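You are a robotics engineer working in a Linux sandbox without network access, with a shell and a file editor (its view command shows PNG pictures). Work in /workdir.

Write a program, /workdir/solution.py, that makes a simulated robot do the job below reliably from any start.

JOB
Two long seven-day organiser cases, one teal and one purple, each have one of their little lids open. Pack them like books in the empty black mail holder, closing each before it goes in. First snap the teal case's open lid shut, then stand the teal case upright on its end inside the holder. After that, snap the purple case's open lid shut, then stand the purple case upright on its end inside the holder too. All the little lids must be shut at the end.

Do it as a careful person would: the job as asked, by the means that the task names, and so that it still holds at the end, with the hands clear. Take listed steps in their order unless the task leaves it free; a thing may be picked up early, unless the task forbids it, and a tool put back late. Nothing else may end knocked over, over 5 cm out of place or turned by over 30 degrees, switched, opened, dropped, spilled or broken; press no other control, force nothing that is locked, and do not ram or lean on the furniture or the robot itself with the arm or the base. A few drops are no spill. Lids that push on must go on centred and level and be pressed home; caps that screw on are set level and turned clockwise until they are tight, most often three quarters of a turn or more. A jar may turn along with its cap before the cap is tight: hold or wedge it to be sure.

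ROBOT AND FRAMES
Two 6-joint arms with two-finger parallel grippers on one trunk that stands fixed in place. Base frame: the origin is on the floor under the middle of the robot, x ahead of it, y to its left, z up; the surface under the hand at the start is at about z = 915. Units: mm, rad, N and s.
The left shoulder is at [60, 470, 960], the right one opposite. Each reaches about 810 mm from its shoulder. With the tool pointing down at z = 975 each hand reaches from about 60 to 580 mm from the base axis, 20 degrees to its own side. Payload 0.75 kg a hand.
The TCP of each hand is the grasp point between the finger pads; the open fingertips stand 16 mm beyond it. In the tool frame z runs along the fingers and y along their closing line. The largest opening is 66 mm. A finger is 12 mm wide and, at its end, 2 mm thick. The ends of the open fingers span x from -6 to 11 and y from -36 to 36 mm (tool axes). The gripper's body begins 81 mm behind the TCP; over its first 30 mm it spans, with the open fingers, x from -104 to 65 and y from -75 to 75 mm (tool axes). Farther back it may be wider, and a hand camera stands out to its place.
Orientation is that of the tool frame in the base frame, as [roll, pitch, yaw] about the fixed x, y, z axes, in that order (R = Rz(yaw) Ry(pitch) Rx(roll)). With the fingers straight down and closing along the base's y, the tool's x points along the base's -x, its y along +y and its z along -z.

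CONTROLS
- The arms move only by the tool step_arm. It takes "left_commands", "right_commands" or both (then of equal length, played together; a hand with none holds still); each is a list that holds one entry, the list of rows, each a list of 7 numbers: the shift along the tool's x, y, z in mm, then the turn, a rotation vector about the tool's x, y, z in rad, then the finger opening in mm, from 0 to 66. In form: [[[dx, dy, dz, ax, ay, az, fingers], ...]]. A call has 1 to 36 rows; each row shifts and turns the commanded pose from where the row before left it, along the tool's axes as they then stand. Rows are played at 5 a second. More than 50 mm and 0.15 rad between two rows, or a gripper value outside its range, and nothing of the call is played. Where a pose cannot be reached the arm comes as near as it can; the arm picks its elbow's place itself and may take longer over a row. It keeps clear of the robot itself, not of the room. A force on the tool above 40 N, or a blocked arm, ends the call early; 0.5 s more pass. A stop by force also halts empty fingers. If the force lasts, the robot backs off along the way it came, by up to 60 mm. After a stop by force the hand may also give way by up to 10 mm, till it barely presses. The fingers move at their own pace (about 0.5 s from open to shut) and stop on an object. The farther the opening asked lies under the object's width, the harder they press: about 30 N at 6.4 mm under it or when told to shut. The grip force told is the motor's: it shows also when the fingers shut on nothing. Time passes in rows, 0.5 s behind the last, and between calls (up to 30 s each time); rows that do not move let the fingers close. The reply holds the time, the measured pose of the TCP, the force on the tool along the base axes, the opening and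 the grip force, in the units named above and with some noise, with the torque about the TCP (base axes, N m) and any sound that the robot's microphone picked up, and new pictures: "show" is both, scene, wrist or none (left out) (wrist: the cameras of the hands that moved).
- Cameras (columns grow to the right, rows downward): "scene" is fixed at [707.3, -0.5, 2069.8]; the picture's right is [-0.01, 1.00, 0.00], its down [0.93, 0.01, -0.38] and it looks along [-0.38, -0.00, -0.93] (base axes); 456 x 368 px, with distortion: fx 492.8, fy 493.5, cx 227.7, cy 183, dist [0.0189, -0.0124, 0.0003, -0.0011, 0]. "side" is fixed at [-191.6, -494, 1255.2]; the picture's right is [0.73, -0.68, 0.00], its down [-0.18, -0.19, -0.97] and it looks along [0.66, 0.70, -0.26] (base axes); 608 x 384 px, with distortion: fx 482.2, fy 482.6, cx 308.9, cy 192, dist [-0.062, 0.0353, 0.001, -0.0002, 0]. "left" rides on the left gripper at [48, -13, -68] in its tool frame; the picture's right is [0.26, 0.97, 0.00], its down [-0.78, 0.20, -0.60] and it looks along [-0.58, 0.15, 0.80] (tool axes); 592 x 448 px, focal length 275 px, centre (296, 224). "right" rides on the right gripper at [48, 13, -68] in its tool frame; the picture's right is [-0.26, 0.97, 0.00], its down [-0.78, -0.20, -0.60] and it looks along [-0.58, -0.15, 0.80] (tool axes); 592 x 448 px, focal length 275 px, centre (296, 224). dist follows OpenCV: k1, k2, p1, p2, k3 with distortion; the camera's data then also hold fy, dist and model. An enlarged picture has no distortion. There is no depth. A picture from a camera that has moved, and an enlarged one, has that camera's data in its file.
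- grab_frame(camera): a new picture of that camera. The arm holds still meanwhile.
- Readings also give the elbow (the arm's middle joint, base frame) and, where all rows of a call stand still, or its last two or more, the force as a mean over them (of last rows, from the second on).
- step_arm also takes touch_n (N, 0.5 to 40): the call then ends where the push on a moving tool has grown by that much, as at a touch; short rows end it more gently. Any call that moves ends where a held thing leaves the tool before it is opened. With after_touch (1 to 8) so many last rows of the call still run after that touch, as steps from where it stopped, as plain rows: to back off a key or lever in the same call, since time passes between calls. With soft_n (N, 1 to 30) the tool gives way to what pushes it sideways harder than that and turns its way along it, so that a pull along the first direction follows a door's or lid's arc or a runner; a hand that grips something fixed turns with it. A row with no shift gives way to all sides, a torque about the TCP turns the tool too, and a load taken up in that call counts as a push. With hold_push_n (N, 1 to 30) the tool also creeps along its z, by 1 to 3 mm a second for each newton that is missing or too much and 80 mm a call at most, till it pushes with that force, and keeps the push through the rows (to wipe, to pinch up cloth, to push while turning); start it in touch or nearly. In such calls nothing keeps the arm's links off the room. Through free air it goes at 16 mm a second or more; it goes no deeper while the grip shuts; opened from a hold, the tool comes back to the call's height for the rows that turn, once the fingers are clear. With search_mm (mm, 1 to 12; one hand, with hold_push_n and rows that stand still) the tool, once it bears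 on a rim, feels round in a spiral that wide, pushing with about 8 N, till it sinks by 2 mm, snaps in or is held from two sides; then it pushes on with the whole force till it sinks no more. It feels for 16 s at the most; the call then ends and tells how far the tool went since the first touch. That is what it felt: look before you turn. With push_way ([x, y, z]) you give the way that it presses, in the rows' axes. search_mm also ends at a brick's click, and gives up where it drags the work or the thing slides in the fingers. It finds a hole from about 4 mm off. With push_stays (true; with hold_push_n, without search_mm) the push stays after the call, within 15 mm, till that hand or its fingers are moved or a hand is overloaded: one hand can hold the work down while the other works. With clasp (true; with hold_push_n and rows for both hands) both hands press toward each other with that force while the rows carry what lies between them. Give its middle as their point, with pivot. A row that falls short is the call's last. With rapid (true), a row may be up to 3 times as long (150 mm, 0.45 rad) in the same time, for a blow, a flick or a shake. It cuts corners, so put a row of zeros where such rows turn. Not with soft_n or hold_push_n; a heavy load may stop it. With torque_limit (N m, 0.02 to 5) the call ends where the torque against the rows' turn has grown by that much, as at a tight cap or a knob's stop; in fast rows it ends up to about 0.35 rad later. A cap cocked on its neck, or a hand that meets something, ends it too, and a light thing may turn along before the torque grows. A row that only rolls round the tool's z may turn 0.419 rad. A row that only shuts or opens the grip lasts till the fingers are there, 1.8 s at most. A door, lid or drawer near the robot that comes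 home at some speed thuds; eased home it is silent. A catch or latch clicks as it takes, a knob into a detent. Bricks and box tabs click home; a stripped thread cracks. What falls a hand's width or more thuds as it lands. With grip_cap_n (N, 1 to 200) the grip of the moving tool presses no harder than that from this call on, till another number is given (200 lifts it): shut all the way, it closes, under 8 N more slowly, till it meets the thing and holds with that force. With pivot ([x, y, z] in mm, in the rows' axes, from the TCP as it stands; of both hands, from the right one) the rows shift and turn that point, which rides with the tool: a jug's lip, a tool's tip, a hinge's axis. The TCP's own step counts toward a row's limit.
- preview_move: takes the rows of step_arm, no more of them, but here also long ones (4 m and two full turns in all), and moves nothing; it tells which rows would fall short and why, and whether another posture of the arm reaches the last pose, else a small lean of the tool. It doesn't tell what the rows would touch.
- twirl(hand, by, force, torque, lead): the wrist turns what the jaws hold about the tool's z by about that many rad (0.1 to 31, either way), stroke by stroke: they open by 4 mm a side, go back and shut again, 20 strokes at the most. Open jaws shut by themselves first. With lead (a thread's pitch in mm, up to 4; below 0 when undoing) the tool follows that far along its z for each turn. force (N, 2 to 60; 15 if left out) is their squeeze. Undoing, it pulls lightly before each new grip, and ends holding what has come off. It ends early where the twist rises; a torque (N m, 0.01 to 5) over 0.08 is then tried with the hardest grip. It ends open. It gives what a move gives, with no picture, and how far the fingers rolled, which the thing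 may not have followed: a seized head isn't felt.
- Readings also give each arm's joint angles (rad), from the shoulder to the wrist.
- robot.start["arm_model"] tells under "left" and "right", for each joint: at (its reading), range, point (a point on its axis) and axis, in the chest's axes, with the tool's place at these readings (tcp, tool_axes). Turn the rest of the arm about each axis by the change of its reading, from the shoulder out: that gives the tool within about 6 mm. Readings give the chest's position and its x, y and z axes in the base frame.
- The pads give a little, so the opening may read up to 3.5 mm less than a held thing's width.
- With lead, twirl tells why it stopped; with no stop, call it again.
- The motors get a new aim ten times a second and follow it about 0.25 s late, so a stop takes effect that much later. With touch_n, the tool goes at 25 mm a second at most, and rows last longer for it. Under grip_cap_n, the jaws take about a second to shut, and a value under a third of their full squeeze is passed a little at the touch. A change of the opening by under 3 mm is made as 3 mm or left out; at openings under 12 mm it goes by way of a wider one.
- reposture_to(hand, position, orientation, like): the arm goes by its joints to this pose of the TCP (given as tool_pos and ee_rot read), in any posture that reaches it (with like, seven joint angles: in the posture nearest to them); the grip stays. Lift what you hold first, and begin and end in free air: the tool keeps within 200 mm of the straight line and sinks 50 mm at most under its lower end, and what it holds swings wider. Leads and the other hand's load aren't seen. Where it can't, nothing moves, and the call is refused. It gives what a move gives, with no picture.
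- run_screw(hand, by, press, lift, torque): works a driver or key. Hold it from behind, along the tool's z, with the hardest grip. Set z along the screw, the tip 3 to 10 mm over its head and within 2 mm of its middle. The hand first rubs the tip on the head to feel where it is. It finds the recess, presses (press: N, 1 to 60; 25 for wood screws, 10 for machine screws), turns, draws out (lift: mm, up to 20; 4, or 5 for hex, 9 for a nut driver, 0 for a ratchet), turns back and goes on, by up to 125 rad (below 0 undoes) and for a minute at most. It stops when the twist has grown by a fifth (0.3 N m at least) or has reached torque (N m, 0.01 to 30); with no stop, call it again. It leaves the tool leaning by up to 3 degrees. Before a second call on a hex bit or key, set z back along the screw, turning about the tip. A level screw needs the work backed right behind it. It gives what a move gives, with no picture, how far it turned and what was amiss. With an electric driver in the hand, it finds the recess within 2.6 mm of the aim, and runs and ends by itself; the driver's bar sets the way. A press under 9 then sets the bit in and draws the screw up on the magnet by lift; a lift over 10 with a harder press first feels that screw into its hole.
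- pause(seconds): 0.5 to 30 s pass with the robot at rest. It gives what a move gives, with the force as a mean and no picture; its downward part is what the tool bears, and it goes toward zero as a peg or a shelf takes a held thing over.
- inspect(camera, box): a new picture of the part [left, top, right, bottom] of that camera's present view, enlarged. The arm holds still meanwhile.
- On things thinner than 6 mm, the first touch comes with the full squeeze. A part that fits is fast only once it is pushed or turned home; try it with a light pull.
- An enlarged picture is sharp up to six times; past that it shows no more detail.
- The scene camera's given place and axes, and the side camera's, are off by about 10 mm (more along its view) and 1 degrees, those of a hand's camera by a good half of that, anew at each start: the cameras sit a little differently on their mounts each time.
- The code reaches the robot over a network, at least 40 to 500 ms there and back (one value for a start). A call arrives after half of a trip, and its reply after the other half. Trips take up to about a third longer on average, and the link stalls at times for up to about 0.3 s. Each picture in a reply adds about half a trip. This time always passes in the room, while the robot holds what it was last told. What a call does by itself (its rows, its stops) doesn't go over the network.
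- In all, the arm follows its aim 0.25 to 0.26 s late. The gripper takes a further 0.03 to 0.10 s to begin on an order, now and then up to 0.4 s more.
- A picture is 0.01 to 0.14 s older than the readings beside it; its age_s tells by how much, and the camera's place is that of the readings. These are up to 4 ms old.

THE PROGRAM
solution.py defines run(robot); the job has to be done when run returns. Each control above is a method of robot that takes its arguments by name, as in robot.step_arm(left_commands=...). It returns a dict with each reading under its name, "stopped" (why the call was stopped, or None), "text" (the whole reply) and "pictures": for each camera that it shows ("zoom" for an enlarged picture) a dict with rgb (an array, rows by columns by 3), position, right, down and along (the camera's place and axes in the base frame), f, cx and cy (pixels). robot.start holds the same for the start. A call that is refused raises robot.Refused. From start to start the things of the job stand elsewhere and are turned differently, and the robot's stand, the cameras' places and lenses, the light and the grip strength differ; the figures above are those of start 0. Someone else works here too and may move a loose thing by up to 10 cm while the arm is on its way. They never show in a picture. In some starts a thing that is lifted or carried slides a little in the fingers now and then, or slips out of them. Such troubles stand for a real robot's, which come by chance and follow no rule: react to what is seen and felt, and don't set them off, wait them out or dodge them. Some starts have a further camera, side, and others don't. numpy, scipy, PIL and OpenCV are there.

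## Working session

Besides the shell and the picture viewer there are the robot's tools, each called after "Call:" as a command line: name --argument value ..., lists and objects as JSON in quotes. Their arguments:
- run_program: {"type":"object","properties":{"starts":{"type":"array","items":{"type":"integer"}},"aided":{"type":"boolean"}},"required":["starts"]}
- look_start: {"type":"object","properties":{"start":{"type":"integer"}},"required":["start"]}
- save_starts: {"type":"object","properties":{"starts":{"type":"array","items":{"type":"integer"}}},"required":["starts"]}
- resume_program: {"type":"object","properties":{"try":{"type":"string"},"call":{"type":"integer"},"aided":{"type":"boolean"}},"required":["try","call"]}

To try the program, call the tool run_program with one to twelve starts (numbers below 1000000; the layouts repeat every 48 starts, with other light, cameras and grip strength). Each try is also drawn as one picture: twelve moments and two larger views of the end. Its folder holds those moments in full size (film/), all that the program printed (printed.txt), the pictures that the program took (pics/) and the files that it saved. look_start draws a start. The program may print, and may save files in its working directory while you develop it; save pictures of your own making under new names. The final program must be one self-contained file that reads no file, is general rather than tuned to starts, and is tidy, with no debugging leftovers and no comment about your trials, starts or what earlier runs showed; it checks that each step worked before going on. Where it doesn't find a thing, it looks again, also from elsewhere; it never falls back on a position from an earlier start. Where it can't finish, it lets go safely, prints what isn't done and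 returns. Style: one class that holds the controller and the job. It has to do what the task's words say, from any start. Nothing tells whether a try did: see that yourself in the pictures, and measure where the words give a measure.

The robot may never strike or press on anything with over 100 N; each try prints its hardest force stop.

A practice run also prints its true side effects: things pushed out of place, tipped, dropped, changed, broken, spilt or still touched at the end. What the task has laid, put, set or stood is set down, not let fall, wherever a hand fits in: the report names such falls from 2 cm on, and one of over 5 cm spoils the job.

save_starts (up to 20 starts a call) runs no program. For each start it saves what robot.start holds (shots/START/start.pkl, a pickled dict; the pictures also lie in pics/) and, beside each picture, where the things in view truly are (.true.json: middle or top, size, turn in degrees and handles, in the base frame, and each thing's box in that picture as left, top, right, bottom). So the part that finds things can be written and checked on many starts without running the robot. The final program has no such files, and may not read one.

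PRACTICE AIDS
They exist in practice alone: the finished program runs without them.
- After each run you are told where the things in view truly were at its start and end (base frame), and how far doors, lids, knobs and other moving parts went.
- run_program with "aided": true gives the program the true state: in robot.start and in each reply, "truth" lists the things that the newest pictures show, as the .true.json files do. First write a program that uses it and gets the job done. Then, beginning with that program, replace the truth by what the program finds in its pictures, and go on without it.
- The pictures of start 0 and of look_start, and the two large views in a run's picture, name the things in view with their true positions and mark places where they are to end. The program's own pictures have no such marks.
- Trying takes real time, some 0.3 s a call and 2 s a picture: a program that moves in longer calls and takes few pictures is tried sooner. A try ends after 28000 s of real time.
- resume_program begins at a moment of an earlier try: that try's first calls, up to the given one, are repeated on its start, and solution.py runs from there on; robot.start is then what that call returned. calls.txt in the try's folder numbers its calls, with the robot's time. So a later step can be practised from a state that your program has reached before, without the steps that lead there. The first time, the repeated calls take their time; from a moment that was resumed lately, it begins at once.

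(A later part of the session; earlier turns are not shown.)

Call:
run_program --starts '[360,361,362,363,364,365,366,367,368,369,370,353]'

```text
start 360: the program ran to its end; ended at 308 s after 194 calls; force stops 9, the hardest at 40 N; side effects: week box is still touched; week box sun is still touched; picture: runs/019_start360/film.png
truly, at the start (base frame, mm): wednesday lid middle [533.0, 154.0, 971.0], turned to 70.0 degrees (shut 0.0, open 110.0); pill organiser middle [528.0, 165.0, 928.0], turned -154.0 degrees; mail holder top [322.0, 138.0, 919.0], turned 45.0 degrees; spare friday lid middle [439.0, -85.0, 971.0], turned to 70.0 degrees (shut 0.0, open 110.0); pill organiser middle [485.0, -34.0, 928.0], turned -143.0 degrees; mail holder middle [322.0, 138.0, 1040.0], turned 45.0 degrees; spare saturday lid middle [399.0, -89.0, 943.0], turned to -0.0 degrees (shut 0.0, open 110.0); friday lid middle [463.0, 143.0, 943.0], turned to -0.0 degrees (shut 0.0, open 110.0); saturday lid middle [432.0, 129.0, 943.0], turned to -0.0 degrees (shut 0.0, open 110.0); thursday lid middle [493.0, 158.0, 943.0], turned to -0.0 degrees (shut 0.0, open 110.0); supper plan note middle [562.0, 435.0, 1100.0], turned -45.0 degrees; tuesday lid middle [555.0, 188.0, 943.0], turned to -0.0 degrees (shut 0.0, open 110.0); spare thursday lid middle [453.0, -48.0, 943.0], turned to -0.0 degrees (shut 0.0, open 110.0); leaf magnet middle [559.0, 431.0, 1213.0], turned -45.0 degrees; monday lid middle [585.0, 202.0, 943.0], turned to -0.0 degrees (shut 0.0, open 110.0); spare wednesday lid middle [480.0, -27.0, 943.0], turned to -0.0 degrees (shut 0.0, open 110.0)
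truly, at the end (base frame, mm): wednesday lid middle [487.0, 204.0, 972.0], turned to -0.0 degrees (shut 0.0, open 110.0); pill organiser middle [479.0, 206.0, 957.0], turned 76.0 degrees; mail holder top [322.0, 138.0, 919.0], turned 45.0 degrees; spare friday lid middle [439.0, -85.0, 971.0], turned to 70.0 degrees (shut 0.0, open 110.0); pill organiser middle [485.0, -34.0, 928.0], turned -143.0 degrees; sunday lid middle [462.0, 105.0, 975.0], turned to -0.0 degrees (shut 0.0, open 110.0); monday lid middle [470.0, 138.0, 974.0], turned to -0.0 degrees (shut 0.0, open 110.0); tuesday lid middle [479.0, 171.0, 973.0], turned to -0.0 degrees (shut 0.0, open 110.0); spare monday lid middle [534.0, 14.0, 943.0], turned to -0.0 degrees (shut 0.0, open 110.0); spare tuesday lid middle [507.0, -7.0, 943.0], turned to -0.0 degrees (shut 0.0, open 110.0); spare sunday lid middle [561.0, 34.0, 943.0], turned to -0.0 degrees (shut 0.0, open 110.0); thursday lid middle [495.0, 237.0, 971.0], turned to -0.0 degrees (shut 0.0, open 110.0); spare wednesday lid middle [480.0, -27.0, 943.0], turned to -0.0 degrees (shut 0.0, open 110.0); mail holder middle [322.0, 138.0, 1040.0], turned 45.0 degrees; spare thursday lid middle [453.0, -48.0, 943.0], turned to -0.0 degrees (shut 0.0, open 110.0); friday lid middle [504.0, 270.0, 970.0], turned to -0.0 degrees (shut 0.0, open 110.0)
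truly, parts that move: wednesday lid turns from 0 (shut) to 110 (open) degrees: 70 at the start, -0 to 70.9 on the way, -0 at the end; spare friday lid turns from 0 (shut) to 110 (open) degrees: 70 at the start, 70 to 70 on the way, 70 at the end; spare saturday lid turns from 0 (shut) to 110 (open) degrees: -0 at the start, -0 to -0 on the way, -0 at the end; friday lid turns from 0 (shut) to 110 (open) degrees: -0 at the start, -0 to -0 on the way, -0 at the end; saturday lid turns from 0 (shut) to 110 (open) degrees: -0 at the start, -0 to -0 on the way, -0 at the end; thursday lid turns from 0 (shut) to 110 (open) degrees: -0 at the start, -0 to -0 on the way, -0 at the end; tuesday lid turns from 0 (shut) to 110 (open) degrees: -0 at the start, -0 to -0 on the way, -0 at the end; spare thursday lid turns from 0 (shut) to 110 (open) degrees: -0 at the start, -0 to -0 on the way, -0 at the end
setback: the right arm has met something
setback: the right arm has met something
setback: the right arm has met something
setback: the right arm has met something
setback: the right arm has met something
setback: the right arm has met something
setback: the right arm has met something
setback: the right arm has met something
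setback: the right arm has met something
not done: the last check of where everything is
not done: the teal case doesn't stand in the holder
not done: a lid of the purple case is open
not done: the purple case doesn't stand in the holder

start 361: the program ran to its end; ended at 418 s after 220 calls; force stops 0; side effects: none; picture: runs/019_start361/film.png
truly, at the start (base frame, mm): wednesday lid middle [516.0, -84.0, 971.0], turned to 70.0 degrees (shut 0.0, open 110.0); pill organiser middle [518.0, -96.0, 928.0], turned 10.0 degrees; mail holder top [375.0, 20.0, 919.0], turned 0.0 degrees; spare friday lid middle [508.0, -217.0, 971.0], turned to 70.0 degrees (shut 0.0, open 110.0); pill organiser middle [439.0, -213.0, 928.0], turned -14.0 degrees; spare sunday lid middle [338.0, -197.0, 943.0], turned to -0.0 degrees (shut 0.0, open 110.0); sun lotion tube middle [405.0, -365.0, 965.0], turned -155.0 degrees; spare monday lid middle [371.0, -205.0, 943.0], turned to -0.0 degrees (shut 0.0, open 110.0); spare tuesday lid middle [404.0, -213.0, 943.0], turned to -0.0 degrees (shut 0.0, open 110.0); hand cream tube middle [470.0, -345.0, 982.0], turned -165.0 degrees; spare wednesday lid middle [437.0, -221.0, 943.0], turned to -0.0 degrees (shut 0.0, open 110.0); spare thursday lid middle [470.0, -229.0, 943.0], turned to -0.0 degrees (shut 0.0, open 110.0); craft glue bottle middle [455.0, -450.0, 990.0], turned 180.0 degrees; sunday lid middle [419.0, -122.0, 943.0], turned to -0.0 degrees (shut 0.0, open 110.0); monday lid middle [452.0, -116.0, 943.0], turned to -0.0 degrees (shut 0.0, open 110.0); spare saturday lid middle [536.0, -245.0, 943.0], turned to -0.0 degrees (shut 0.0, open 110.0)
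truly, at the end (base frame, mm): wednesday lid middle [338.0, 14.0, 1038.0], turned to 0.0 degrees (shut 0.0, open 110.0); pill organiser middle [347.0, 29.0, 1038.0], turned -89.0 degrees; mail holder top [375.0, 20.0, 919.0], turned 0.0 degrees; spare friday lid middle [428.0, 13.0, 970.0], turned to 0.0 degrees (shut 0.0, open 110.0); pill organiser middle [436.0, 29.0, 1038.0], turned -89.0 degrees; monday lid middle [338.0, 14.0, 1106.0], turned to -0.0 degrees (shut 0.0, open 110.0); sunday lid middle [338.0, 14.0, 1140.0], turned to 0.0 degrees (shut 0.0, open 110.0); tuesday lid middle [338.0, 14.0, 1072.0], turned to 0.0 degrees (shut 0.0, open 110.0); thursday lid middle [338.0, 14.0, 1004.0], turned to 0.0 degrees (shut 0.0, open 110.0); friday lid middle [338.0, 14.0, 970.0], turned to 0.0 degrees (shut 0.0, open 110.0); saturday lid middle [338.0, 14.0, 936.0], turned to 0.0 degrees (shut 0.0, open 110.0); mail holder middle [375.0, 20.0, 1040.0], turned 0.0 degrees; spare monday lid middle [428.0, 13.0, 1106.0], turned to 0.0 degrees (shut 0.0, open 110.0); spare sunday lid middle [428.0, 13.0, 1140.0], turned to 0.0 degrees (shut 0.0, open 110.0)
truly, parts that move: wednesday lid turns from 0 (shut) to 110 (open) degrees: 70 at the start, -0 to 70 on the way, 0 at the end; spare friday lid turns from 0 (shut) to 110 (open) degrees: 70 at the start, -0 to 70 on the way, 0 at the end; spare sunday lid turns from 0 (shut) to 110 (open) degrees: -0 at the start, -0 to -0 on the way, 0 at the end; spare monday lid turns from 0 (shut) to 110 (open) degrees: -0 at the start, -0 to -0 on the way, 0 at the end; spare tuesday lid turns from 0 (shut) to 110 (open) degrees: -0 at the start, -0 to -0 on the way, 0 at the end; spare wednesday lid turns from 0 (shut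) to 110 (open) degrees: -0 at the start, -0 to -0 on the way, 0 at the end; spare thursday lid turns from 0 (shut) to 110 (open) degrees: -0 at the start, -0 to -0 on the way, 0 at the end; sunday lid turns from 0 (shut) to 110 (open) degrees: -0 at the start, -0 to -0 on the way, 0 at the end

start 362: the program ran to its end; ended at 703 s after 442 calls; force stops 0; side effects: none; picture: runs/019_start362/film.png
truly, at the start (base frame, mm): wednesday lid middle [412.0, 224.0, 971.0], turned to 70.0 degrees (shut 0.0, open 110.0); pill organiser middle [403.0, 233.0, 928.0], turned -135.0 degrees; mail holder top [286.0, 315.0, 919.0], turned 45.0 degrees; spare friday lid middle [476.0, 191.0, 971.0], turned to 70.0 degrees (shut 0.0, open 110.0); pill organiser middle [452.0, 127.0, 928.0], turned 59.0 degrees; mail holder middle [286.0, 315.0, 1040.0], turned 45.0 degrees; thursday lid middle [373.0, 215.0, 943.0], turned to -0.0 degrees (shut 0.0, open 110.0); tuesday lid middle [421.0, 263.0, 943.0], turned to -0.0 degrees (shut 0.0, open 110.0); friday lid middle [349.0, 191.0, 943.0], turned to -0.0 degrees (shut 0.0, open 110.0); monday lid middle [445.0, 287.0, 943.0], turned to -0.0 degrees (shut 0.0, open 110.0); saturday lid middle [325.0, 167.0, 943.0], turned to -0.0 degrees (shut 0.0, open 110.0); sunday lid middle [469.0, 311.0, 943.0], turned to -0.0 degrees (shut 0.0, open 110.0); leaf magnet middle [523.0, 608.0, 1213.0], turned -45.0 degrees; spare saturday lid middle [512.0, 210.0, 943.0], turned to -0.0 degrees (shut 0.0, open 110.0); supper plan note middle [527.0, 612.0, 1100.0], turned -45.0 degrees; spare thursday lid middle [476.0, 151.0, 943.0], turned to -0.0 degrees (shut 0.0, open 110.0)
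truly, at the end (base frame, mm): wednesday lid middle [340.0, 349.0, 1038.0], turned to 0.0 degrees (shut 0.0, open 110.0); pill organiser middle [324.0, 354.0, 1038.0], turned 139.0 degrees; mail holder top [286.0, 315.0, 919.0], turned 45.0 degrees; spare friday lid middle [249.0, 257.0, 970.0], turned to 0.0 degrees (shut 0.0, open 110.0); pill organiser middle [244.0, 274.0, 1038.0], turned -38.0 degrees; spare monday lid middle [249.0, 257.0, 1106.0], turned to 0.0 degrees (shut 0.0, open 110.0); spare sunday lid middle [249.0, 257.0, 1140.0], turned to 0.0 degrees (shut 0.0, open 110.0); spare tuesday lid middle [249.0, 257.0, 1072.0], turned to 0.0 degrees (shut 0.0, open 110.0); spare wednesday lid middle [249.0, 257.0, 1038.0], turned to 0.0 degrees (shut 0.0, open 110.0); spare thursday lid middle [249.0, 257.0, 1004.0], turned to 0.0 degrees (shut 0.0, open 110.0); mail holder middle [286.0, 315.0, 1040.0], turned 45.0 degrees; spare saturday lid middle [249.0, 257.0, 936.0], turned to 0.0 degrees (shut 0.0, open 110.0); friday lid middle [340.0, 349.0, 1106.0], turned to 0.0 degrees (shut 0.0, open 110.0); saturday lid middle [340.0, 349.0, 1140.0], turned to 0.0 degrees (shut 0.0, open 110.0); thursday lid middle [340.0, 349.0, 1072.0], turned to 0.0 degrees (shut 0.0, open 110.0); tuesday lid middle [340.0, 349.0, 1004.0], turned to 0.0 degrees (shut 0.0, open 110.0)
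truly, parts that move: wednesday lid turns from 0 (shut) to 110 (open) degrees: 70 at the start, -0 to 70 on the way, 0 at the end; spare friday lid turns from 0 (shut) to 110 (open) degrees: 70 at the start, -0 to 70 on the way, 0 at the end; thursday lid turns from 0 (shut) to 110 (open) degrees: -0 at the start, -0 to -0 on the way, 0 at the end; tuesday lid turns from 0 (shut) to 110 (open) degrees: -0 at the start, -0 to -0 on the way, 0 at the end; friday lid turns from 0 (shut) to 110 (open) degrees: -0 at the start, -0 to -0 on the way, 0 at the end; monday lid turns from 0 (shut) to 110 (open) degrees: -0 at the start, -0 to -0 on the way, 0 at the end; saturday lid turns from 0 (shut) to 110 (open) degrees: -0 at the start, -0 to -0 on the way, 0 at the end; sunday lid turns from 0 (shut) to 110 (open) degrees: -0 at the start, -0 to -0 on the way, 0 at the end

start 363: the simulator could not run this start; take another

start 364: the program ran to its end; ended at 466 s after 276 calls; force stops 0; side effects: none; picture: runs/019_start364/film.png
truly, at the start (base frame, mm): wednesday lid middle [384.0, 180.0, 971.0], turned to 70.0 degrees (shut 0.0, open 110.0); pill organiser middle [375.0, 189.0, 928.0], turned -137.0 degrees; mail holder top [216.0, 244.0, 919.0], turned 45.0 degrees; spare friday lid middle [371.0, 28.0, 971.0], turned to 70.0 degrees (shut 0.0, open 110.0); pill organiser middle [410.0, 85.0, 928.0], turned -135.0 degrees; mail holder middle [216.0, 244.0, 1040.0], turned 45.0 degrees; leaf magnet middle [453.0, 538.0, 1213.0], turned -45.0 degrees; supper plan note middle [456.0, 541.0, 1100.0], turned -45.0 degrees; monday lid middle [419.0, 241.0, 943.0], turned to -0.0 degrees (shut 0.0, open 110.0); tuesday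 lid middle [395.0, 218.0, 943.0], turned to -0.0 degrees (shut 0.0, open 110.0); sunday lid middle [444.0, 265.0, 943.0], turned to -0.0 degrees (shut 0.0, open 110.0); thursday lid middle [345.0, 171.0, 943.0], turned to -0.0 degrees (shut 0.0, open 110.0); plumber magnet middle [596.0, 398.0, 1185.0], turned -45.0 degrees; pizza magnet middle [592.0, 401.0, 1105.0], turned -45.0 degrees; friday lid middle [320.0, 148.0, 943.0], turned to -0.0 degrees (shut 0.0, open 110.0); lawn magnet middle [589.0, 405.0, 1025.0], turned -45.0 degrees
truly, at the end (base frame, mm): wednesday lid middle [237.0, 256.0, 1038.0], turned to 0.0 degrees (shut 0.0, open 110.0); pill organiser middle [228.0, 271.0, 1038.0], turned 144.0 degrees; spare friday lid middle [183.0, 196.0, 1106.0], turned to 0.0 degrees (shut 0.0, open 110.0); pill organiser middle [169.0, 206.0, 1038.0], turned 143.0 degrees; spare saturday lid middle [183.0, 196.0, 1140.0], turned to 0.0 degrees (shut 0.0, open 110.0); spare thursday lid middle [183.0, 196.0, 1072.0], turned to 0.0 degrees (shut 0.0, open 110.0); spare wednesday lid middle [183.0, 196.0, 1038.0], turned to 0.0 degrees (shut 0.0, open 110.0); friday lid middle [237.0, 256.0, 1106.0], turned to 0.0 degrees (shut 0.0, open 110.0); saturday lid middle [237.0, 256.0, 1140.0], turned to 0.0 degrees (shut 0.0, open 110.0); mail holder middle [216.0, 244.0, 1040.0], turned 45.0 degrees; spare tuesday lid middle [183.0, 196.0, 1004.0], turned to 0.0 degrees (shut 0.0, open 110.0); thursday lid middle [237.0, 256.0, 1072.0], turned to 0.0 degrees (shut 0.0, open 110.0); spare monday lid middle [183.0, 196.0, 970.0], turned to 0.0 degrees (shut 0.0, open 110.0); tuesday lid middle [237.0, 256.0, 1004.0], turned to 0.0 degrees (shut 0.0, open 110.0);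 spare sunday lid middle [183.0, 196.0, 936.0], turned to 0.0 degrees (shut 0.0, open 110.0); monday lid middle [237.0, 256.0, 970.0], turned to 0.0 degrees (shut 0.0, open 110.0)
truly, parts that move: wednesday lid turns from 0 (shut) to 110 (open) degrees: 70 at the start, -0 to 70 on the way, 0 at the end; spare friday lid turns from 0 (shut) to 110 (open) degrees: 70 at the start, -0 to 70 on the way, 0 at the end; monday lid turns from 0 (shut) to 110 (open) degrees: -0 at the start, -0 to -0 on the way, 0 at the end; tuesday lid turns from 0 (shut) to 110 (open) degrees: -0 at the start, -0 to -0 on the way, 0 at the end; sunday lid turns from 0 (shut) to 110 (open) degrees: -0 at the start, -0 to -0 on the way, 0 at the end; thursday lid turns from 0 (shut) to 110 (open) degrees: -0 at the start, -0 to -0 on the way, 0 at the end; friday lid turns from 0 (shut) to 110 (open) degrees: -0 at the start, -0 to -0 on the way, 0 at the end; saturday lid turns from 0 (shut) to 110 (open) degrees: -0 at the start, -0 to -0 on the way, 0 at the end

start 365: the program ran to its end; ended at 343 s after 217 calls; force stops 0; side effects: none; picture: runs/019_start365/film.png
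truly, at the start (base frame, mm): wednesday lid middle [315.0, -198.0, 971.0], turned to 70.0 degrees (shut 0.0, open 110.0); pill organiser middle [314.0, -210.0, 928.0], turned -4.0 degrees; mail holder top [325.0, -30.0, 919.0], turned 0.0 degrees; spare friday lid middle [282.0, -293.0, 971.0], turned to 70.0 degrees (shut 0.0, open 110.0); pill organiser middle [350.0, -280.0, 928.0], turned 180.0 degrees; spare saturday lid middle [248.0, -272.0, 943.0], turned to -0.0 degrees (shut 0.0, open 110.0); spare thursday lid middle [316.0, -272.0, 943.0], turned to -0.0 degrees (shut 0.0, open 110.0); sun lotion tube middle [355.0, -415.0, 965.0], turned -155.0 degrees; spare wednesday lid middle [350.0, -272.0, 943.0], turned to -0.0 degrees (shut 0.0, open 110.0); monday lid middle [246.0, -213.0, 943.0], turned to -0.0 degrees (shut 0.0, open 110.0); tuesday lid middle [279.0, -216.0, 943.0], turned to -0.0 degrees (shut 0.0, open 110.0); sunday lid middle [212.0, -211.0, 943.0], turned to -0.0 degrees (shut 0.0, open 110.0); hand cream tube middle [420.0, -395.0, 982.0], turned -165.0 degrees; spare tuesday lid middle [384.0, -272.0, 943.0], turned to -0.0 degrees (shut 0.0, open 110.0); thursday lid middle [347.0, -221.0, 943.0], turned to -0.0 degrees (shut 0.0, open 110.0); friday lid middle [381.0, -223.0, 943.0], turned to -0.0 degrees (shut 0.0, open 110.0)
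truly, at the end (base frame, mm): wednesday lid middle [287.0, -38.0, 1038.0], turned to 0.0 degrees (shut 0.0, open 110.0); pill organiser middle [295.0, -22.0, 1038.0], turned -88.0 degrees; mail holder top [325.0, -30.0, 919.0], turned 0.0 degrees; spare friday lid middle [386.0, -37.0, 1106.0], turned to 0.0 degrees (shut 0.0, open 110.0); pill organiser middle [377.0, -22.0, 1038.0], turned 90.0 degrees; monday lid middle [287.0, -38.0, 1106.0], turned to 0.0 degrees (shut 0.0, open 110.0); sunday lid middle [287.0, -38.0, 1140.0], turned to 0.0 degrees (shut 0.0, open 110.0); tuesday lid middle [287.0, -38.0, 1072.0], turned to 0.0 degrees (shut 0.0, open 110.0); thursday lid middle [287.0, -38.0, 1004.0], turned to 0.0 degrees (shut 0.0, open 110.0); mail holder middle [325.0, -30.0, 1040.0], turned 0.0 degrees; friday lid middle [287.0, -38.0, 970.0], turned to 0.0 degrees (shut 0.0, open 110.0); saturday lid middle [287.0, -38.0, 936.0], turned to 0.0 degrees (shut 0.0, open 110.0); spare saturday lid middle [386.0, -37.0, 1140.0], turned to 0.0 degrees (shut 0.0, open 110.0); spare thursday lid middle [386.0, -37.0, 1072.0], turned to 0.0 degrees (shut 0.0, open 110.0); spare wednesday lid middle [386.0, -37.0, 1038.0], turned to 0.0 degrees (shut 0.0, open 110.0); spare tuesday lid middle [386.0, -37.0, 1004.0], turned to 0.0 degrees (shut 0.0, open 110.0)
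truly, parts that move: wednesday lid turns from 0 (shut) to 110 (open) degrees: 70 at the start, -0 to 70 on the way, 0 at the end; spare friday lid turns from 0 (shut) to 110 (open) degrees: 70 at the start, -0 to 70 on the way, 0 at the end; spare saturday lid turns from 0 (shut) to 110 (open) degrees: -0 at the start, -0 to -0 on the way, 0 at the end; spare thursday lid turns from 0 (shut) to 110 (open) degrees: -0 at the start, -0 to -0 on the way, 0 at the end; spare wednesday lid turns from 0 (shut) to 110 (open) degrees: -0 at the start, -0 to -0 on the way, 0 at the end; monday lid turns from 0 (shut) to 110 (open) degrees: -0 at the start, -0 to -0 on the way, 0 at the end; tuesday lid turns from 0 (shut) to 110 (open) degrees: -0 at the start, -0 to -0 on the way, 0 at the end; sunday lid turns from 0 (shut) to 110 (open) degrees: -0 at the start, -0 to -0 on the way, 0 at the end

start 366: the program ran to its end; ended at 334 s after 191 calls; force stops 0; side effects: none; picture: runs/019_start366/film.png
truly, at the start (base frame, mm): wednesday lid middle [367.0, -41.0, 971.0], turned to 70.0 degrees (shut 0.0, open 110.0); pill organiser middle [366.0, -28.0, 928.0], turned -174.0 degrees; mail holder top [375.0, 120.0, 919.0], turned 0.0 degrees; spare friday lid middle [332.0, -143.0, 971.0], turned to 70.0 degrees (shut 0.0, open 110.0); pill organiser middle [400.0, -130.0, 928.0], turned -180.0 degrees; mail holder middle [375.0, 120.0, 1040.0], turned 0.0 degrees; spare saturday lid middle [298.0, -122.0, 943.0], turned to -0.0 degrees (shut 0.0, open 110.0); spare thursday lid middle [366.0, -122.0, 943.0], turned to -0.0 degrees (shut 0.0, open 110.0); spare wednesday lid middle [400.0, -122.0, 943.0], turned to -0.0 degrees (shut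 0.0, open 110.0); friday lid middle [298.0, -26.0, 943.0], turned to -0.0 degrees (shut 0.0, open 110.0); saturday lid middle [264.0, -30.0, 943.0], turned to -0.0 degrees (shut 0.0, open 110.0); sun lotion tube middle [405.0, -265.0, 965.0], turned -155.0 degrees; thursday lid middle [331.0, -23.0, 943.0], turned to -0.0 degrees (shut 0.0, open 110.0); spare tuesday lid middle [434.0, -122.0, 943.0], turned to -0.0 degrees (shut 0.0, open 110.0); hand cream tube middle [470.0, -245.0, 982.0], turned -165.0 degrees; tuesday lid middle [399.0, -17.0, 943.0], turned to -0.0 degrees (shut 0.0, open 110.0)
truly, at the end (base frame, mm): wednesday lid middle [438.0, 113.0, 1038.0], turned to 0.0 degrees (shut 0.0, open 110.0); pill organiser middle [430.0, 129.0, 1038.0], turned 89.0 degrees; mail holder top [375.0, 120.0, 919.0], turned 0.0 degrees; spare friday lid middle [348.0, 113.0, 1106.0], turned to 0.0 degrees (shut 0.0, open 110.0); pill organiser middle [340.0, 128.0, 1038.0], turned 89.0 degrees; spare saturday lid middle [348.0, 113.0, 1140.0], turned to 0.0 degrees (shut 0.0, open 110.0); spare thursday lid middle [348.0, 113.0, 1072.0], turned to -0.0 degrees (shut 0.0, open 110.0); spare wednesday lid middle [348.0, 113.0, 1038.0], turned to -0.0 degrees (shut 0.0, open 110.0)
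truly, parts that move: wednesday lid turns from 0 (shut) to 110 (open) degrees: 70 at the start, -0 to 70 on the way, 0 at the end; spare friday lid turns from 0 (shut) to 110 (open) degrees: 70 at the start, -0 to 70 on the way, 0 at the end; spare saturday lid turns from 0 (shut) to 110 (open) degrees: -0 at the start, -0 to -0 on the way, 0 at the end; spare thursday lid turns from 0 (shut) to 110 (open) degrees: -0 at the start, -0 to -0 on the way, -0 at the end; spare wednesday lid turns from 0 (shut) to 110 (open) degrees: -0 at the start, -0 to -0 on the way, -0 at the end; friday lid turns from 0 (shut) to 110 (open) degrees: -0 at the start, -0 to -0 on the way, 0 at the end; saturday lid turns from 0 (shut) to 110 (open) degrees: -0 at the start, -0 to -0 on the way, 0 at the end; thursday lid turns from 0 (shut) to 110 (open) degrees: -0 at the start, -0 to -0 on the way, 0 at the end

start 367: the simulator could not run this start; take another

start 368: the program ran to its end; ended at 362 s after 215 calls; force stops 0; side effects: none; picture: runs/019_start368/film.png
truly, at the start (base frame, mm): wednesday lid middle [370.0, -178.0, 971.0], turned to 70.0 degrees (shut 0.0, open 110.0); pill organiser middle [370.0, -165.0, 928.0], turned -179.0 degrees; mail holder top [375.0, 20.0, 919.0], turned 0.0 degrees; spare friday lid middle [332.0, -243.0, 971.0], turned to 70.0 degrees (shut 0.0, open 110.0); pill organiser middle [400.0, -230.0, 928.0], turned 180.0 degrees; craft glue bottle middle [455.0, -450.0, 990.0], turned 180.0 degrees; sun lotion tube middle [405.0, -365.0, 965.0], turned -155.0 degrees; hand cream tube middle [470.0, -345.0, 982.0], turned -165.0 degrees; supplement bottle middle [580.0, -465.0, 970.0], turned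 180.0 degrees; spare thursday lid middle [366.0, -222.0, 943.0], turned to -0.0 degrees (shut 0.0, open 110.0); spare saturday lid middle [298.0, -222.0, 943.0], turned to -0.0 degrees (shut 0.0, open 110.0); spare wednesday lid middle [400.0, -222.0, 943.0], turned to -0.0 degrees (shut 0.0, open 110.0); spare tuesday lid middle [434.0, -222.0, 943.0], turned to -0.0 degrees (shut 0.0, open 110.0); powder jar middle [605.0, -375.0, 982.0], turned -120.0 degrees; spare monday lid middle [468.0, -222.0, 943.0], turned to -0.0 degrees (shut 0.0, open 110.0); spare sunday lid middle [502.0, -222.0, 943.0], turned to -0.0 degrees (shut 0.0, open 110.0)
truly, at the end (base frame, mm): wednesday lid middle [346.0, 21.0, 1038.0], turned to 0.0 degrees (shut 0.0, open 110.0); pill organiser middle [338.0, 36.0, 1038.0], turned 90.0 degrees; spare friday lid middle [436.0, 12.0, 1106.0], turned to 0.0 degrees (shut 0.0, open 110.0); pill organiser middle [428.0, 28.0, 1038.0], turned 90.0 degrees; friday lid middle [346.0, 21.0, 1106.0], turned to 0.0 degrees (shut 0.0, open 110.0); saturday lid middle [346.0, 21.0, 1140.0], turned to 0.0 degrees (shut 0.0, open 110.0); thursday lid middle [346.0, 21.0, 1072.0], turned to -0.0 degrees (shut 0.0, open 110.0); tuesday lid middle [346.0, 21.0, 1004.0], turned to 0.0 degrees (shut 0.0, open 110.0); monday lid middle [346.0, 21.0, 970.0], turned to 0.0 degrees (shut 0.0, open 110.0)
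truly, parts that move: wednesday lid turns from 0 (shut) to 110 (open) degrees: 70 at the start, -0 to 70 on the way, 0 at the end; spare friday lid turns from 0 (shut) to 110 (open) degrees: 70 at the start, -0 to 70 on the way, 0 at the end; spare thursday lid turns from 0 (shut) to 110 (open) degrees: -0 at the start, -0 to -0 on the way, 0 at the end; spare saturday lid turns from 0 (shut) to 110 (open) degrees: -0 at the start, -0 to -0 on the way, 0 at the end; spare wednesday lid turns from 0 (shut) to 110 (open) degrees: -0 at the start, -0 to -0 on the way, 0 at the end; spare tuesday lid turns from 0 (shut) to 110 (open) degrees: -0 at the start, -0 to -0 on the way, 0 at the end; spare monday lid turns from 0 (shut) to 110 (open) degrees: -0 at the start, -0 to -0 on the way, 0 at the end; spare sunday lid turns from 0 (shut) to 110 (open) degrees: -0 at the start, -0 to -0 on the way, 0 at the end

start 369: the program ran to its end; ended at 766 s after 391 calls; force stops 0; side effects: none; picture: runs/019_start369/film.png
truly, at the start (base frame, mm): wednesday lid middle [349.0, 200.0, 971.0], turned to 70.0 degrees (shut 0.0, open 110.0); pill organiser middle [357.0, 190.0, 928.0], turned 40.0 degrees; mail holder top [286.0, 244.0, 919.0], turned 45.0 degrees; spare friday lid middle [502.0, 140.0, 971.0], turned to 70.0 degrees (shut 0.0, open 110.0); pill organiser middle [482.0, 74.0, 928.0], turned 63.0 degrees; mail holder middle [286.0, 244.0, 1040.0], turned 45.0 degrees; saturday lid middle [440.0, 250.0, 943.0], turned to -0.0 degrees (shut 0.0, open 110.0); friday lid middle [414.0, 228.0, 943.0], turned to -0.0 degrees (shut 0.0, open 110.0); thursday lid middle [388.0, 206.0, 943.0], turned to -0.0 degrees (shut 0.0, open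 110.0); tuesday lid middle [336.0, 162.0, 943.0], turned to -0.0 degrees (shut 0.0, open 110.0); supper plan note middle [527.0, 541.0, 1100.0], turned -45.0 degrees; leaf magnet middle [523.0, 538.0, 1213.0], turned -45.0 degrees; monday lid middle [310.0, 140.0, 943.0], turned to -0.0 degrees (shut 0.0, open 110.0); sunday lid middle [284.0, 118.0, 943.0], turned to -0.0 degrees (shut 0.0, open 110.0); pizza magnet middle [663.0, 401.0, 1105.0], turned -45.0 degrees; spare saturday lid middle [536.0, 160.0, 943.0], turned to -0.0 degrees (shut 0.0, open 110.0)
truly, at the end (base frame, mm): wednesday lid middle [258.0, 209.0, 1038.0], turned to 0.0 degrees (shut 0.0, open 110.0); pill organiser middle [262.0, 226.0, 1038.0], turned -42.0 degrees; mail holder top [286.0, 244.0, 919.0], turned 45.0 degrees; spare friday lid middle [341.0, 277.0, 1106.0], turned to 0.0 degrees (shut 0.0, open 110.0); pill organiser middle [325.0, 282.0, 1038.0], turned 46.0 degrees; monday lid middle [258.0, 209.0, 1106.0], turned to 0.0 degrees (shut 0.0, open 110.0); sunday lid middle [258.0, 209.0, 1140.0], turned to 0.0 degrees (shut 0.0, open 110.0); tuesday lid middle [258.0, 209.0, 1072.0], turned to 0.0 degrees (shut 0.0, open 110.0); thursday lid middle [258.0, 209.0, 1004.0], turned to 0.0 degrees (shut 0.0, open 110.0); mail holder middle [286.0, 244.0, 1040.0], turned 45.0 degrees; friday lid middle [258.0, 209.0, 970.0], turned to 0.0 degrees (shut 0.0, open 110.0); saturday lid middle [258.0, 209.0, 936.0], turned to 0.0 degrees (shut 0.0, open 110.0); spare saturday lid middle [341.0, 277.0, 1140.0], turned to 0.0 degrees (shut 0.0, open 110.0); spare thursday lid middle [341.0, 277.0, 1072.0], turned to 0.0 degrees (shut 0.0, open 110.0); spare wednesday lid middle [341.0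, 277.0, 1038.0], turned to 0.0 degrees (shut 0.0, open 110.0); spare tuesday lid middle [341.0, 277.0, 1004.0], turned to 0.0 degrees (shut 0.0, open 110.0)
truly, parts that move: wednesday lid turns from 0 (shut) to 110 (open) degrees: 70 at the start, -0 to 70 on the way, 0 at the end; spare friday lid turns from 0 (shut) to 110 (open) degrees: 70 at the start, -0 to 70 on the way, 0 at the end; saturday lid turns from 0 (shut) to 110 (open) degrees: -0 at the start, -0 to -0 on the way, 0 at the end; friday lid turns from 0 (shut) to 110 (open) degrees: -0 at the start, -0 to -0 on the way, 0 at the end; thursday lid turns from 0 (shut) to 110 (open) degrees: -0 at the start, -0 to -0 on the way, 0 at the end; tuesday lid turns from 0 (shut) to 110 (open) degrees: -0 at the start, -0 to -0 on the way, 0 at the end; monday lid turns from 0 (shut) to 110 (open) degrees: -0 at the start, -0 to -0 on the way, 0 at the end; sunday lid turns from 0 (shut) to 110 (open) degrees: -0 at the start, -0 to -0 on the way, 0 at the end

start 370: the program ran to its end; ended at 449 s after 226 calls; force stops 0; side effects: none; picture: runs/019_start370/film.png
truly, at the start (base frame, mm): wednesday lid middle [472.0, -58.0, 971.0], turned to 70.0 degrees (shut 0.0, open 110.0); pill organiser middle [473.0, -45.0, 928.0], turned 176.0 degrees; mail holder top [475.0, 120.0, 919.0], turned 0.0 degrees; spare friday lid middle [432.0, -143.0, 971.0], turned to 70.0 degrees (shut 0.0, open 110.0); pill organiser middle [500.0, -130.0, 928.0], turned -180.0 degrees; saturday lid middle [372.0, -29.0, 943.0], turned to -0.0 degrees (shut 0.0, open 110.0); spare saturday lid middle [398.0, -122.0, 943.0], turned to -0.0 degrees (shut 0.0, open 110.0); mail holder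 middle [475.0, 120.0, 1040.0], turned 0.0 degrees; friday lid middle [406.0, -32.0, 943.0], turned to -0.0 degrees (shut 0.0, open 110.0); thursday lid middle [440.0, -34.0, 943.0], turned to -0.0 degrees (shut 0.0, open 110.0); spare thursday lid middle [466.0, -122.0, 943.0], turned to -0.0 degrees (shut 0.0, open 110.0); spare wednesday lid middle [500.0, -122.0, 943.0], turned to -0.0 degrees (shut 0.0, open 110.0); sun lotion tube middle [505.0, -265.0, 965.0], turned -155.0 degrees; tuesday lid middle [508.0, -39.0, 943.0], turned to -0.0 degrees (shut 0.0, open 110.0); spare tuesday lid middle [534.0, -122.0, 943.0], turned to -0.0 degrees (shut 0.0, open 110.0); hand cream tube middle [570.0, -245.0, 982.0], turned -165.0 degrees
truly, at the end (base frame, mm): wednesday lid middle [507.0, 115.0, 1038.0], turned to 0.0 degrees (shut 0.0, open 110.0); pill organiser middle [505.0, 133.0, 1038.0], turned 98.0 degrees; mail holder top [475.0, 120.0, 919.0], turned 0.0 degrees; spare friday lid middle [419.0, 108.0, 1106.0], turned to 0.0 degrees (shut 0.0, open 110.0); pill organiser middle [411.0, 123.0, 1038.0], turned 97.0 degrees
truly, parts that move: wednesday lid turns from 0 (shut) to 110 (open) degrees: 70 at the start, -0 to 70 on the way, 0 at the end; spare friday lid turns from 0 (shut) to 110 (open) degrees: 70 at the start, -0 to 70 on the way, 0 at the end; saturday lid turns from 0 (shut) to 110 (open) degrees: -0 at the start, -0 to -0 on the way, 0 at the end; spare saturday lid turns from 0 (shut) to 110 (open) degrees: -0 at the start, -0 to -0 on the way, 0 at the end; friday lid turns from 0 (shut) to 110 (open) degrees: -0 at the start, -0 to -0 on the way, 0 at the end; thursday lid turns from 0 (shut) to 110 (open) degrees: -0 at the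 start, -0 to -0 on the way, 0 at the end; spare thursday lid turns from 0 (shut) to 110 (open) degrees: -0 at the start, -0 to -0 on the way, -0 at the end; spare wednesday lid turns from 0 (shut) to 110 (open) degrees: -0 at the start, -0 to -0 on the way, 0 at the end
setback: the right arm fell short

start 353: the program ran to its end; ended at 2010 s after 927 calls; force stops 3, the hardest at 40 N; side effects: none; picture: runs/019_start353/film.png
truly, at the start (base frame, mm): wednesday lid middle [366.0, 227.0, 971.0], turned to 70.0 degrees (shut 0.0, open 110.0); pill organiser middle [371.0, 216.0, 928.0], turned 24.0 degrees; mail holder top [286.0, 315.0, 919.0], turned 45.0 degrees; spare friday lid middle [498.0, 193.0, 971.0], turned to 70.0 degrees (shut 0.0, open 110.0); pill organiser middle [465.0, 132.0, 928.0], turned 51.0 degrees; mail holder middle [286.0, 315.0, 1040.0], turned 45.0 degrees; thursday lid middle [406.0, 222.0, 943.0], turned to -0.0 degrees (shut 0.0, open 110.0); friday lid middle [437.0, 235.0, 943.0], turned to -0.0 degrees (shut 0.0, open 110.0); tuesday lid middle [343.0, 195.0, 943.0], turned to -0.0 degrees (shut 0.0, open 110.0); saturday lid middle [468.0, 249.0, 943.0], turned to -0.0 degrees (shut 0.0, open 110.0); monday lid middle [312.0, 181.0, 943.0], turned to -0.0 degrees (shut 0.0, open 110.0); sunday lid middle [281.0, 167.0, 943.0], turned to -0.0 degrees (shut 0.0, open 110.0); supper plan note middle [527.0, 612.0, 1100.0], turned -45.0 degrees; leaf magnet middle [523.0, 608.0, 1213.0], turned -45.0 degrees; spare saturday lid middle [536.0, 206.0, 943.0], turned to -0.0 degrees (shut 0.0, open 110.0); spare thursday lid middle [492.0, 153.0, 943.0], turned to -0.0 degrees (shut 0.0, open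 110.0)
truly, at the end (base frame, mm): wednesday lid middle [338.0, 344.0, 1038.0], turned to 0.0 degrees (shut 0.0, open 110.0); pill organiser middle [332.0, 361.0, 1038.0], turned -39.0 degrees; mail holder top [286.0, 315.0, 919.0], turned 45.0 degrees; spare friday lid middle [251.0, 254.0, 970.0], turned to 0.0 degrees (shut 0.0, open 110.0); pill organiser middle [245.0, 270.0, 1038.0], turned -39.0 degrees; spare monday lid middle [251.0, 254.0, 1106.0], turned to 0.0 degrees (shut 0.0, open 110.0); spare sunday lid middle [251.0, 254.0, 1140.0], turned to 0.0 degrees (shut 0.0, open 110.0); spare tuesday lid middle [251.0, 254.0, 1072.0], turned to 0.0 degrees (shut 0.0, open 110.0); spare wednesday lid middle [251.0, 254.0, 1038.0], turned to 0.0 degrees (shut 0.0, open 110.0); spare thursday lid middle [251.0, 254.0, 1004.0], turned to 0.0 degrees (shut 0.0, open 110.0); mail holder middle [286.0, 315.0, 1040.0], turned 45.0 degrees; spare saturday lid middle [251.0, 254.0, 936.0], turned to 0.0 degrees (shut 0.0, open 110.0); monday lid middle [338.0, 344.0, 1106.0], turned to 0.0 degrees (shut 0.0, open 110.0); sunday lid middle [338.0, 344.0, 1140.0], turned to 0.0 degrees (shut 0.0, open 110.0); tuesday lid middle [338.0, 344.0, 1072.0], turned to 0.0 degrees (shut 0.0, open 110.0); thursday lid middle [338.0, 344.0, 1004.0], turned to 0.0 degrees (shut 0.0, open 110.0)
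truly, parts that move: wednesday lid turns from 0 (shut) to 110 (open) degrees: 70 at the start, -0 to 70.2 on the way, 0 at the end; spare friday lid turns from 0 (shut) to 110 (open) degrees: 70 at the start, -0 to 70 on the way, 0 at the end; thursday lid turns from 0 (shut) to 110 (open) degrees: -0 at the start, -0 to -0 on the way, 0 at the end; friday lid turns from 0 (shut) to 110 (open) degrees: -0 at the start, -0 to -0 on the way, 0 at the end; tuesday lid turns from 0 (shut) to 110 (open) degrees: -0 at the start, -0 to -0 on the way, 0 at the end; saturday lid turns from 0 (shut) to 110 (open) degrees: -0 at the start, -0 to -0 on the way, 0 at the end; monday lid turns from 0 (shut) to 110 (open) degrees: -0 at the start, -0 to 0.1 on the way, 0 at the end; sunday lid turns from 0 (shut) to 110 (open) degrees: -0 at the start, -0 to 0.1 on the way, 0 at the end
setback: the teal case has slipped out of the fingers
setback: the teal case is not seen where it should be
setback: the teal case is not seen where it should be
setback: the teal case is not seen where it should be
setback: the teal case is not to be seen
setback: the lid of the teal case has not snapped shut
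setback: the lid of the teal case has not snapped shut
setback: the purple case has slipped out of the fingers
```

```bash
cd /workdir; cut -c1-200 runs/019_start360/trace.txt | head -90; cat dev/calls.py
```

```text
survey  #0 t=0
  found teal #2 True (529 171 915|-0.0 -0.0 -153.8) {3: 70}  222/287,294/345 
  found purple #2 True (486 -34 915|0.2 -0.2 -142.0) {5: 70}  171/243,302/342 
  found holder #4 None (318 141 915|0.0 0.1 45.5) {}  67/74,96/105 
  found holder #14 None (318 140 915|-0.1 -0.0 45.2) {}  88/113,231/248 
  found teal #14 True (521 167 915|0.1 -0.1 -153.9) {3: 70}  232/290,314/337 
  found purple #14 True (480 -34 915|0.1 -0.2 -142.1) {5: 70}  226/260,314/331 
drag teal #14 t=25
  stroke 0s left risk 0.0 z[-0.3  0.5 -0.8] x[0.  0.9 0.5] at [-64.9  -4.3  51.9] [31.2 32.4  0. ]
   lens #25 [ 2.1  4.5 -3.8] [60, 91, 79]
   look #25 h:68/113,232/249,0/0 t:141/159,305/337,80/92 p:222/253,318/331,81/88 skew(-3 1 -7|-1.9 1.1 -1.2)
   look #33 h:0/0 t:62/67 p:11/11 skew(-4 0 -6|-1.7 1.0 -1.4)
   press 7 #39 (3 -2 -5|-1.2 -1.8 0.2) [14.3, -6.2, 7.4]
   press 7 #40 (27 26 -1|-0.7 -1.2 -1.1) [-14.8, 2.5, 11.7]
   press 7 #41 (1 4 0|1.2 2.3 0.7) [-6.1, -2.0, 14.0]
   move #44 miss (1 -0 -7|0.1 0.5 0.1)
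   lens #49 [ 2.1  4.4 -3.8] [60, 93, 79, 50]
   look #49 h:70/113,229/255,0/0 t:144/168,296/334,85/90 p:224/261,317/331,19/19 skew(-4 0 -6|-2.0 1.4 -0.9)
shut_lid teal #49 t=89
  stroke 0s left risk 2.9 z[ 0.   0.5 -0.9] x[1. 0. 0.] at [ -3.  -26.   51.8] 
   lens #56 [ 2.1  4.4 -3.8] [60, 93, 79, 50, 93]
   look #56 h:100/138,234/255,0/0 t:106/123,275/323,70/85 p:228/261,317/331,0/0 skew(1 -0 -6|-0.6 2.7 -0.5)
   look #61 h:0/0 t:32/42 p:0/0 skew(1 1 -6|-0.4 2.4 -0.8)
   look #68 h:0/0 t:31/98 p:0/0 skew(1 -4 -5|0.5 2.6 -1.8)
     ! 73 ['heard'] None
   press 8 #73 (2 -0 -8|-0.3 -0.4 0.5) [3.0, -0.6, 12.3]
   lens #80 [ 2.1  4.5 -3.8] [60, 92, 79, 47, 93, 89]
   look #80 h:100/138,238/255,0/0 t:113/133,300/345,147/159 p:230/258,318/331,0/0 skew(1 1 -7|0.6 2.7 -0.5)
take teal #80 t=143
  slots 11s [19.8 28.9 17.8  0.6  0. ]
  plan_standing 5s left risk 7.1 pick 0.6 face 0 from (214,-108,166) grasp [31. -4. 24.] z[ 0.  0. -1.] x[1. 0. 0.] goal (160,-65,30)
   lens #85 [ 2.1  4.5 -3.8] [60, 92, 79, 47, 94, 89, 96]
   look #85 h:100/138,239/255,0/0 t:61/80,273/306,204/226 p:218/247,317/331,0/0 skew(3 5 -3|1.1 3.4 0.6)
   look #87 h:0/0 t:228/260 p:0/0 skew(3 5 -3|1.4 3.4 0.4)
   look #94 h:97/138,237/255,0/0 t:39/59,194/240,244/288 p:227/248,318/331,0/0 skew(4 4 -4|1.0 3.5 0.5) slip(-0 1 -1|-0.1 0.1 -0.3) w49.1
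lay_down  #94 t=180
   look #114 h:94/138,229/255,0/0 t:57/104,135/175,227/285 p:221/248,317/331,60/70 skew(-1 -4 -4|1.2 -2.5 0.1) slip(-1 1 -1|0.0 0.4 -0.1) w49.1
   look #119 h:99/138,228/255,0/0 t:69/112,174/204,224/285 p:216/248,314/331,52/63 skew(-0 -4 -4|1.3 -2.5 -0.1) slip(-0 1 -1|-0.1 0.4 -0.1) w49.1
let_go  #119 t=199
   press 2 #120 (1 -1 -6|-0.0 -0.1 0.0) [2.1, 0.0, 5.3]
   press 2 #121 (-1 1 -6|0.1 -0.0 0.1) [8.5, -3.5, 14.3]
   press 2 #122 (-0 0 0|0.1 0.0 -0.0) [7.8, -3.4, 11.0]
   move #124 miss (-0 -1 -7|0.3 0.8 -0.3)
   look #127 h:97/138,231/255,19/19 t:73/124,229/249,214/261 p:225/248,317/331,151/179 skew(0 -4 -3|1.1 -2.7 0.3)
take teal #127 t=212
  plan_standing 4s right risk 5.1 pick 0.9 face 0 from (161,-62,30) grasp [-99.9  -4.   27.1] z[ 0.7  0.  -0.7] x[-0.7  0.  -0.7] goal (-40,-125,0)
   lens #147 [-10.1  -1.4  -0.8] [53, 69, 43]
   look #147 h:103/138,136/156,32/36 t:229/321,71/79,161/193 p:67/74,311/331,24/33 skew(0 -1 -8|-1.3 -0.3 2.4)
   lens #152 [-10.1  -1.3  -0.8] [52, 69, 43, 47]
   look #152 h:37/41 t:128/155 p:0/0 skew(1 -2 -8|-1.7 -0.2 2.2)
   look #162 h:102/138,147/161,14/14 t:162/271,67/77,106/120 p:58/64,316/331,0/0 skew(1 -0 -7|-1.6 -0.3 1.9) slip(-1 -1 -0|-0.4 0.2 -0.5) w49.9
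lay_down  #162 t=270
     ! 165 [] stopped in row 3 (right hand): the force on the tool passed its limit at 40 N (the readings are from after the stop); the commanded pose is now the measured one
PRINT setback: the right arm has met something
back_off  #165 t=275
lay_down  #166 t=276
     ! 167 [] stopped in row 4 (right hand): the force on the tool passed its limit at 40 N (the readings are from after the stop); the commanded pose is now the measured one
PRINT setback: the right arm has met something
back_off  #167 t=278
lay_down  #168 t=279
     ! 169 [] stopped in row 4 (right hand): the force on the tool passed its limit at 40 N (the readings are from after the stop); the commanded pose is now the measured one
PRINT setback: the right arm has met something
back_off  #169 t=280
put_back  #170 t=281
     ! 174 [] stopped in row 7 (right hand): the force on the tool passed its limit at 40 N (the readings are from after the stop); the commanded pose is now the measured one
PRINT setback: the right arm has met something
back_off  #174 t=285
     ! 175 [] stopped in row 7 (right hand): the force on the tool passed its limit at 40 N (the readings are from after the stop); the commanded pose is now the measured one
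PRINT setback: the right arm has met something
put_back  #175 t=288
     ! 179 [] stopped in row 5 (right hand): the force on the tool passed its limit at 40 N (the readings are from after the stop); the commanded pose is now the measured one
PRINT setback: the right arm has met something
back_off  #179 t=292
put_back  #180 t=293
     ! 186 [] stopped in row 4 (right hand): the force on the tool passed its limit at 40 N (the readings are from after the stop); the commanded pose is now the measured one
PRINT setback: the right arm has met something
back_off  #186 t=299
     ! 187 [] stopped in row 7 (right hand): the force on the tool passed its limit at 40 N (the readings are from after the stop); the commanded pose is now the measured one
PRINT setback: the right arm has met something
put_back  #187 t=301
     ! 194 [] stopped in row 7 (right hand): the force on the tool passed its limit at 40 N (the readings are from after the stop); the commanded pose is now the measured one
PRINT setback: the right arm has met something
PRINT not done: the last check of where everything is
PRINT not done: the teal case doesn't stand in the holder
PRINT not done: a lid of the purple case is open
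PRINT not done: the purple case doesn't stand in the holder
end #194 real 1166s {'grab_frame:scene': (1, 1.4), 'grab_frame:side': (1, 0.9), 'inspect:scene': (13, 2.1), 'inspect:side': (13, 0.9), 'step_arm:': (135, 7.3), 'grab_frame:left': (22, 0.8), 'grab_fram
import pickle,sys,numpy as np
s,log=pickle.load(open(f'/workdir/runs/{sys.argv[1]}/log.pkl','rb'))
np.set_printoptions(suppress=True,linewidth=200,precision=1)
for i in range(int(sys.argv[2])-1,min(int(sys.argv[3]),len(log))):
    m,kw,r=log[i]
    if m=='step_arm':
        side='left' if 'left_commands' in kw else 'right'; rows=np.array(kw[side+'_commands'][0]); t=rows.sum(0)
        print(i+1,side[0],len(rows),'sum',t[:3],np.degrees(t[3:6]),'->',r[side+'_tool_pos'],r[side+'_joint angles'],'F',r[side+'_ft_force'],'w',r[side+'_width'],{k:v for k,v in kw.items() if 'comm' not in k and k!='push_way'} or '',r['stopped'] or '',r.get('heard',''))
    else: print(i+1,m,kw.get('camera'))
```

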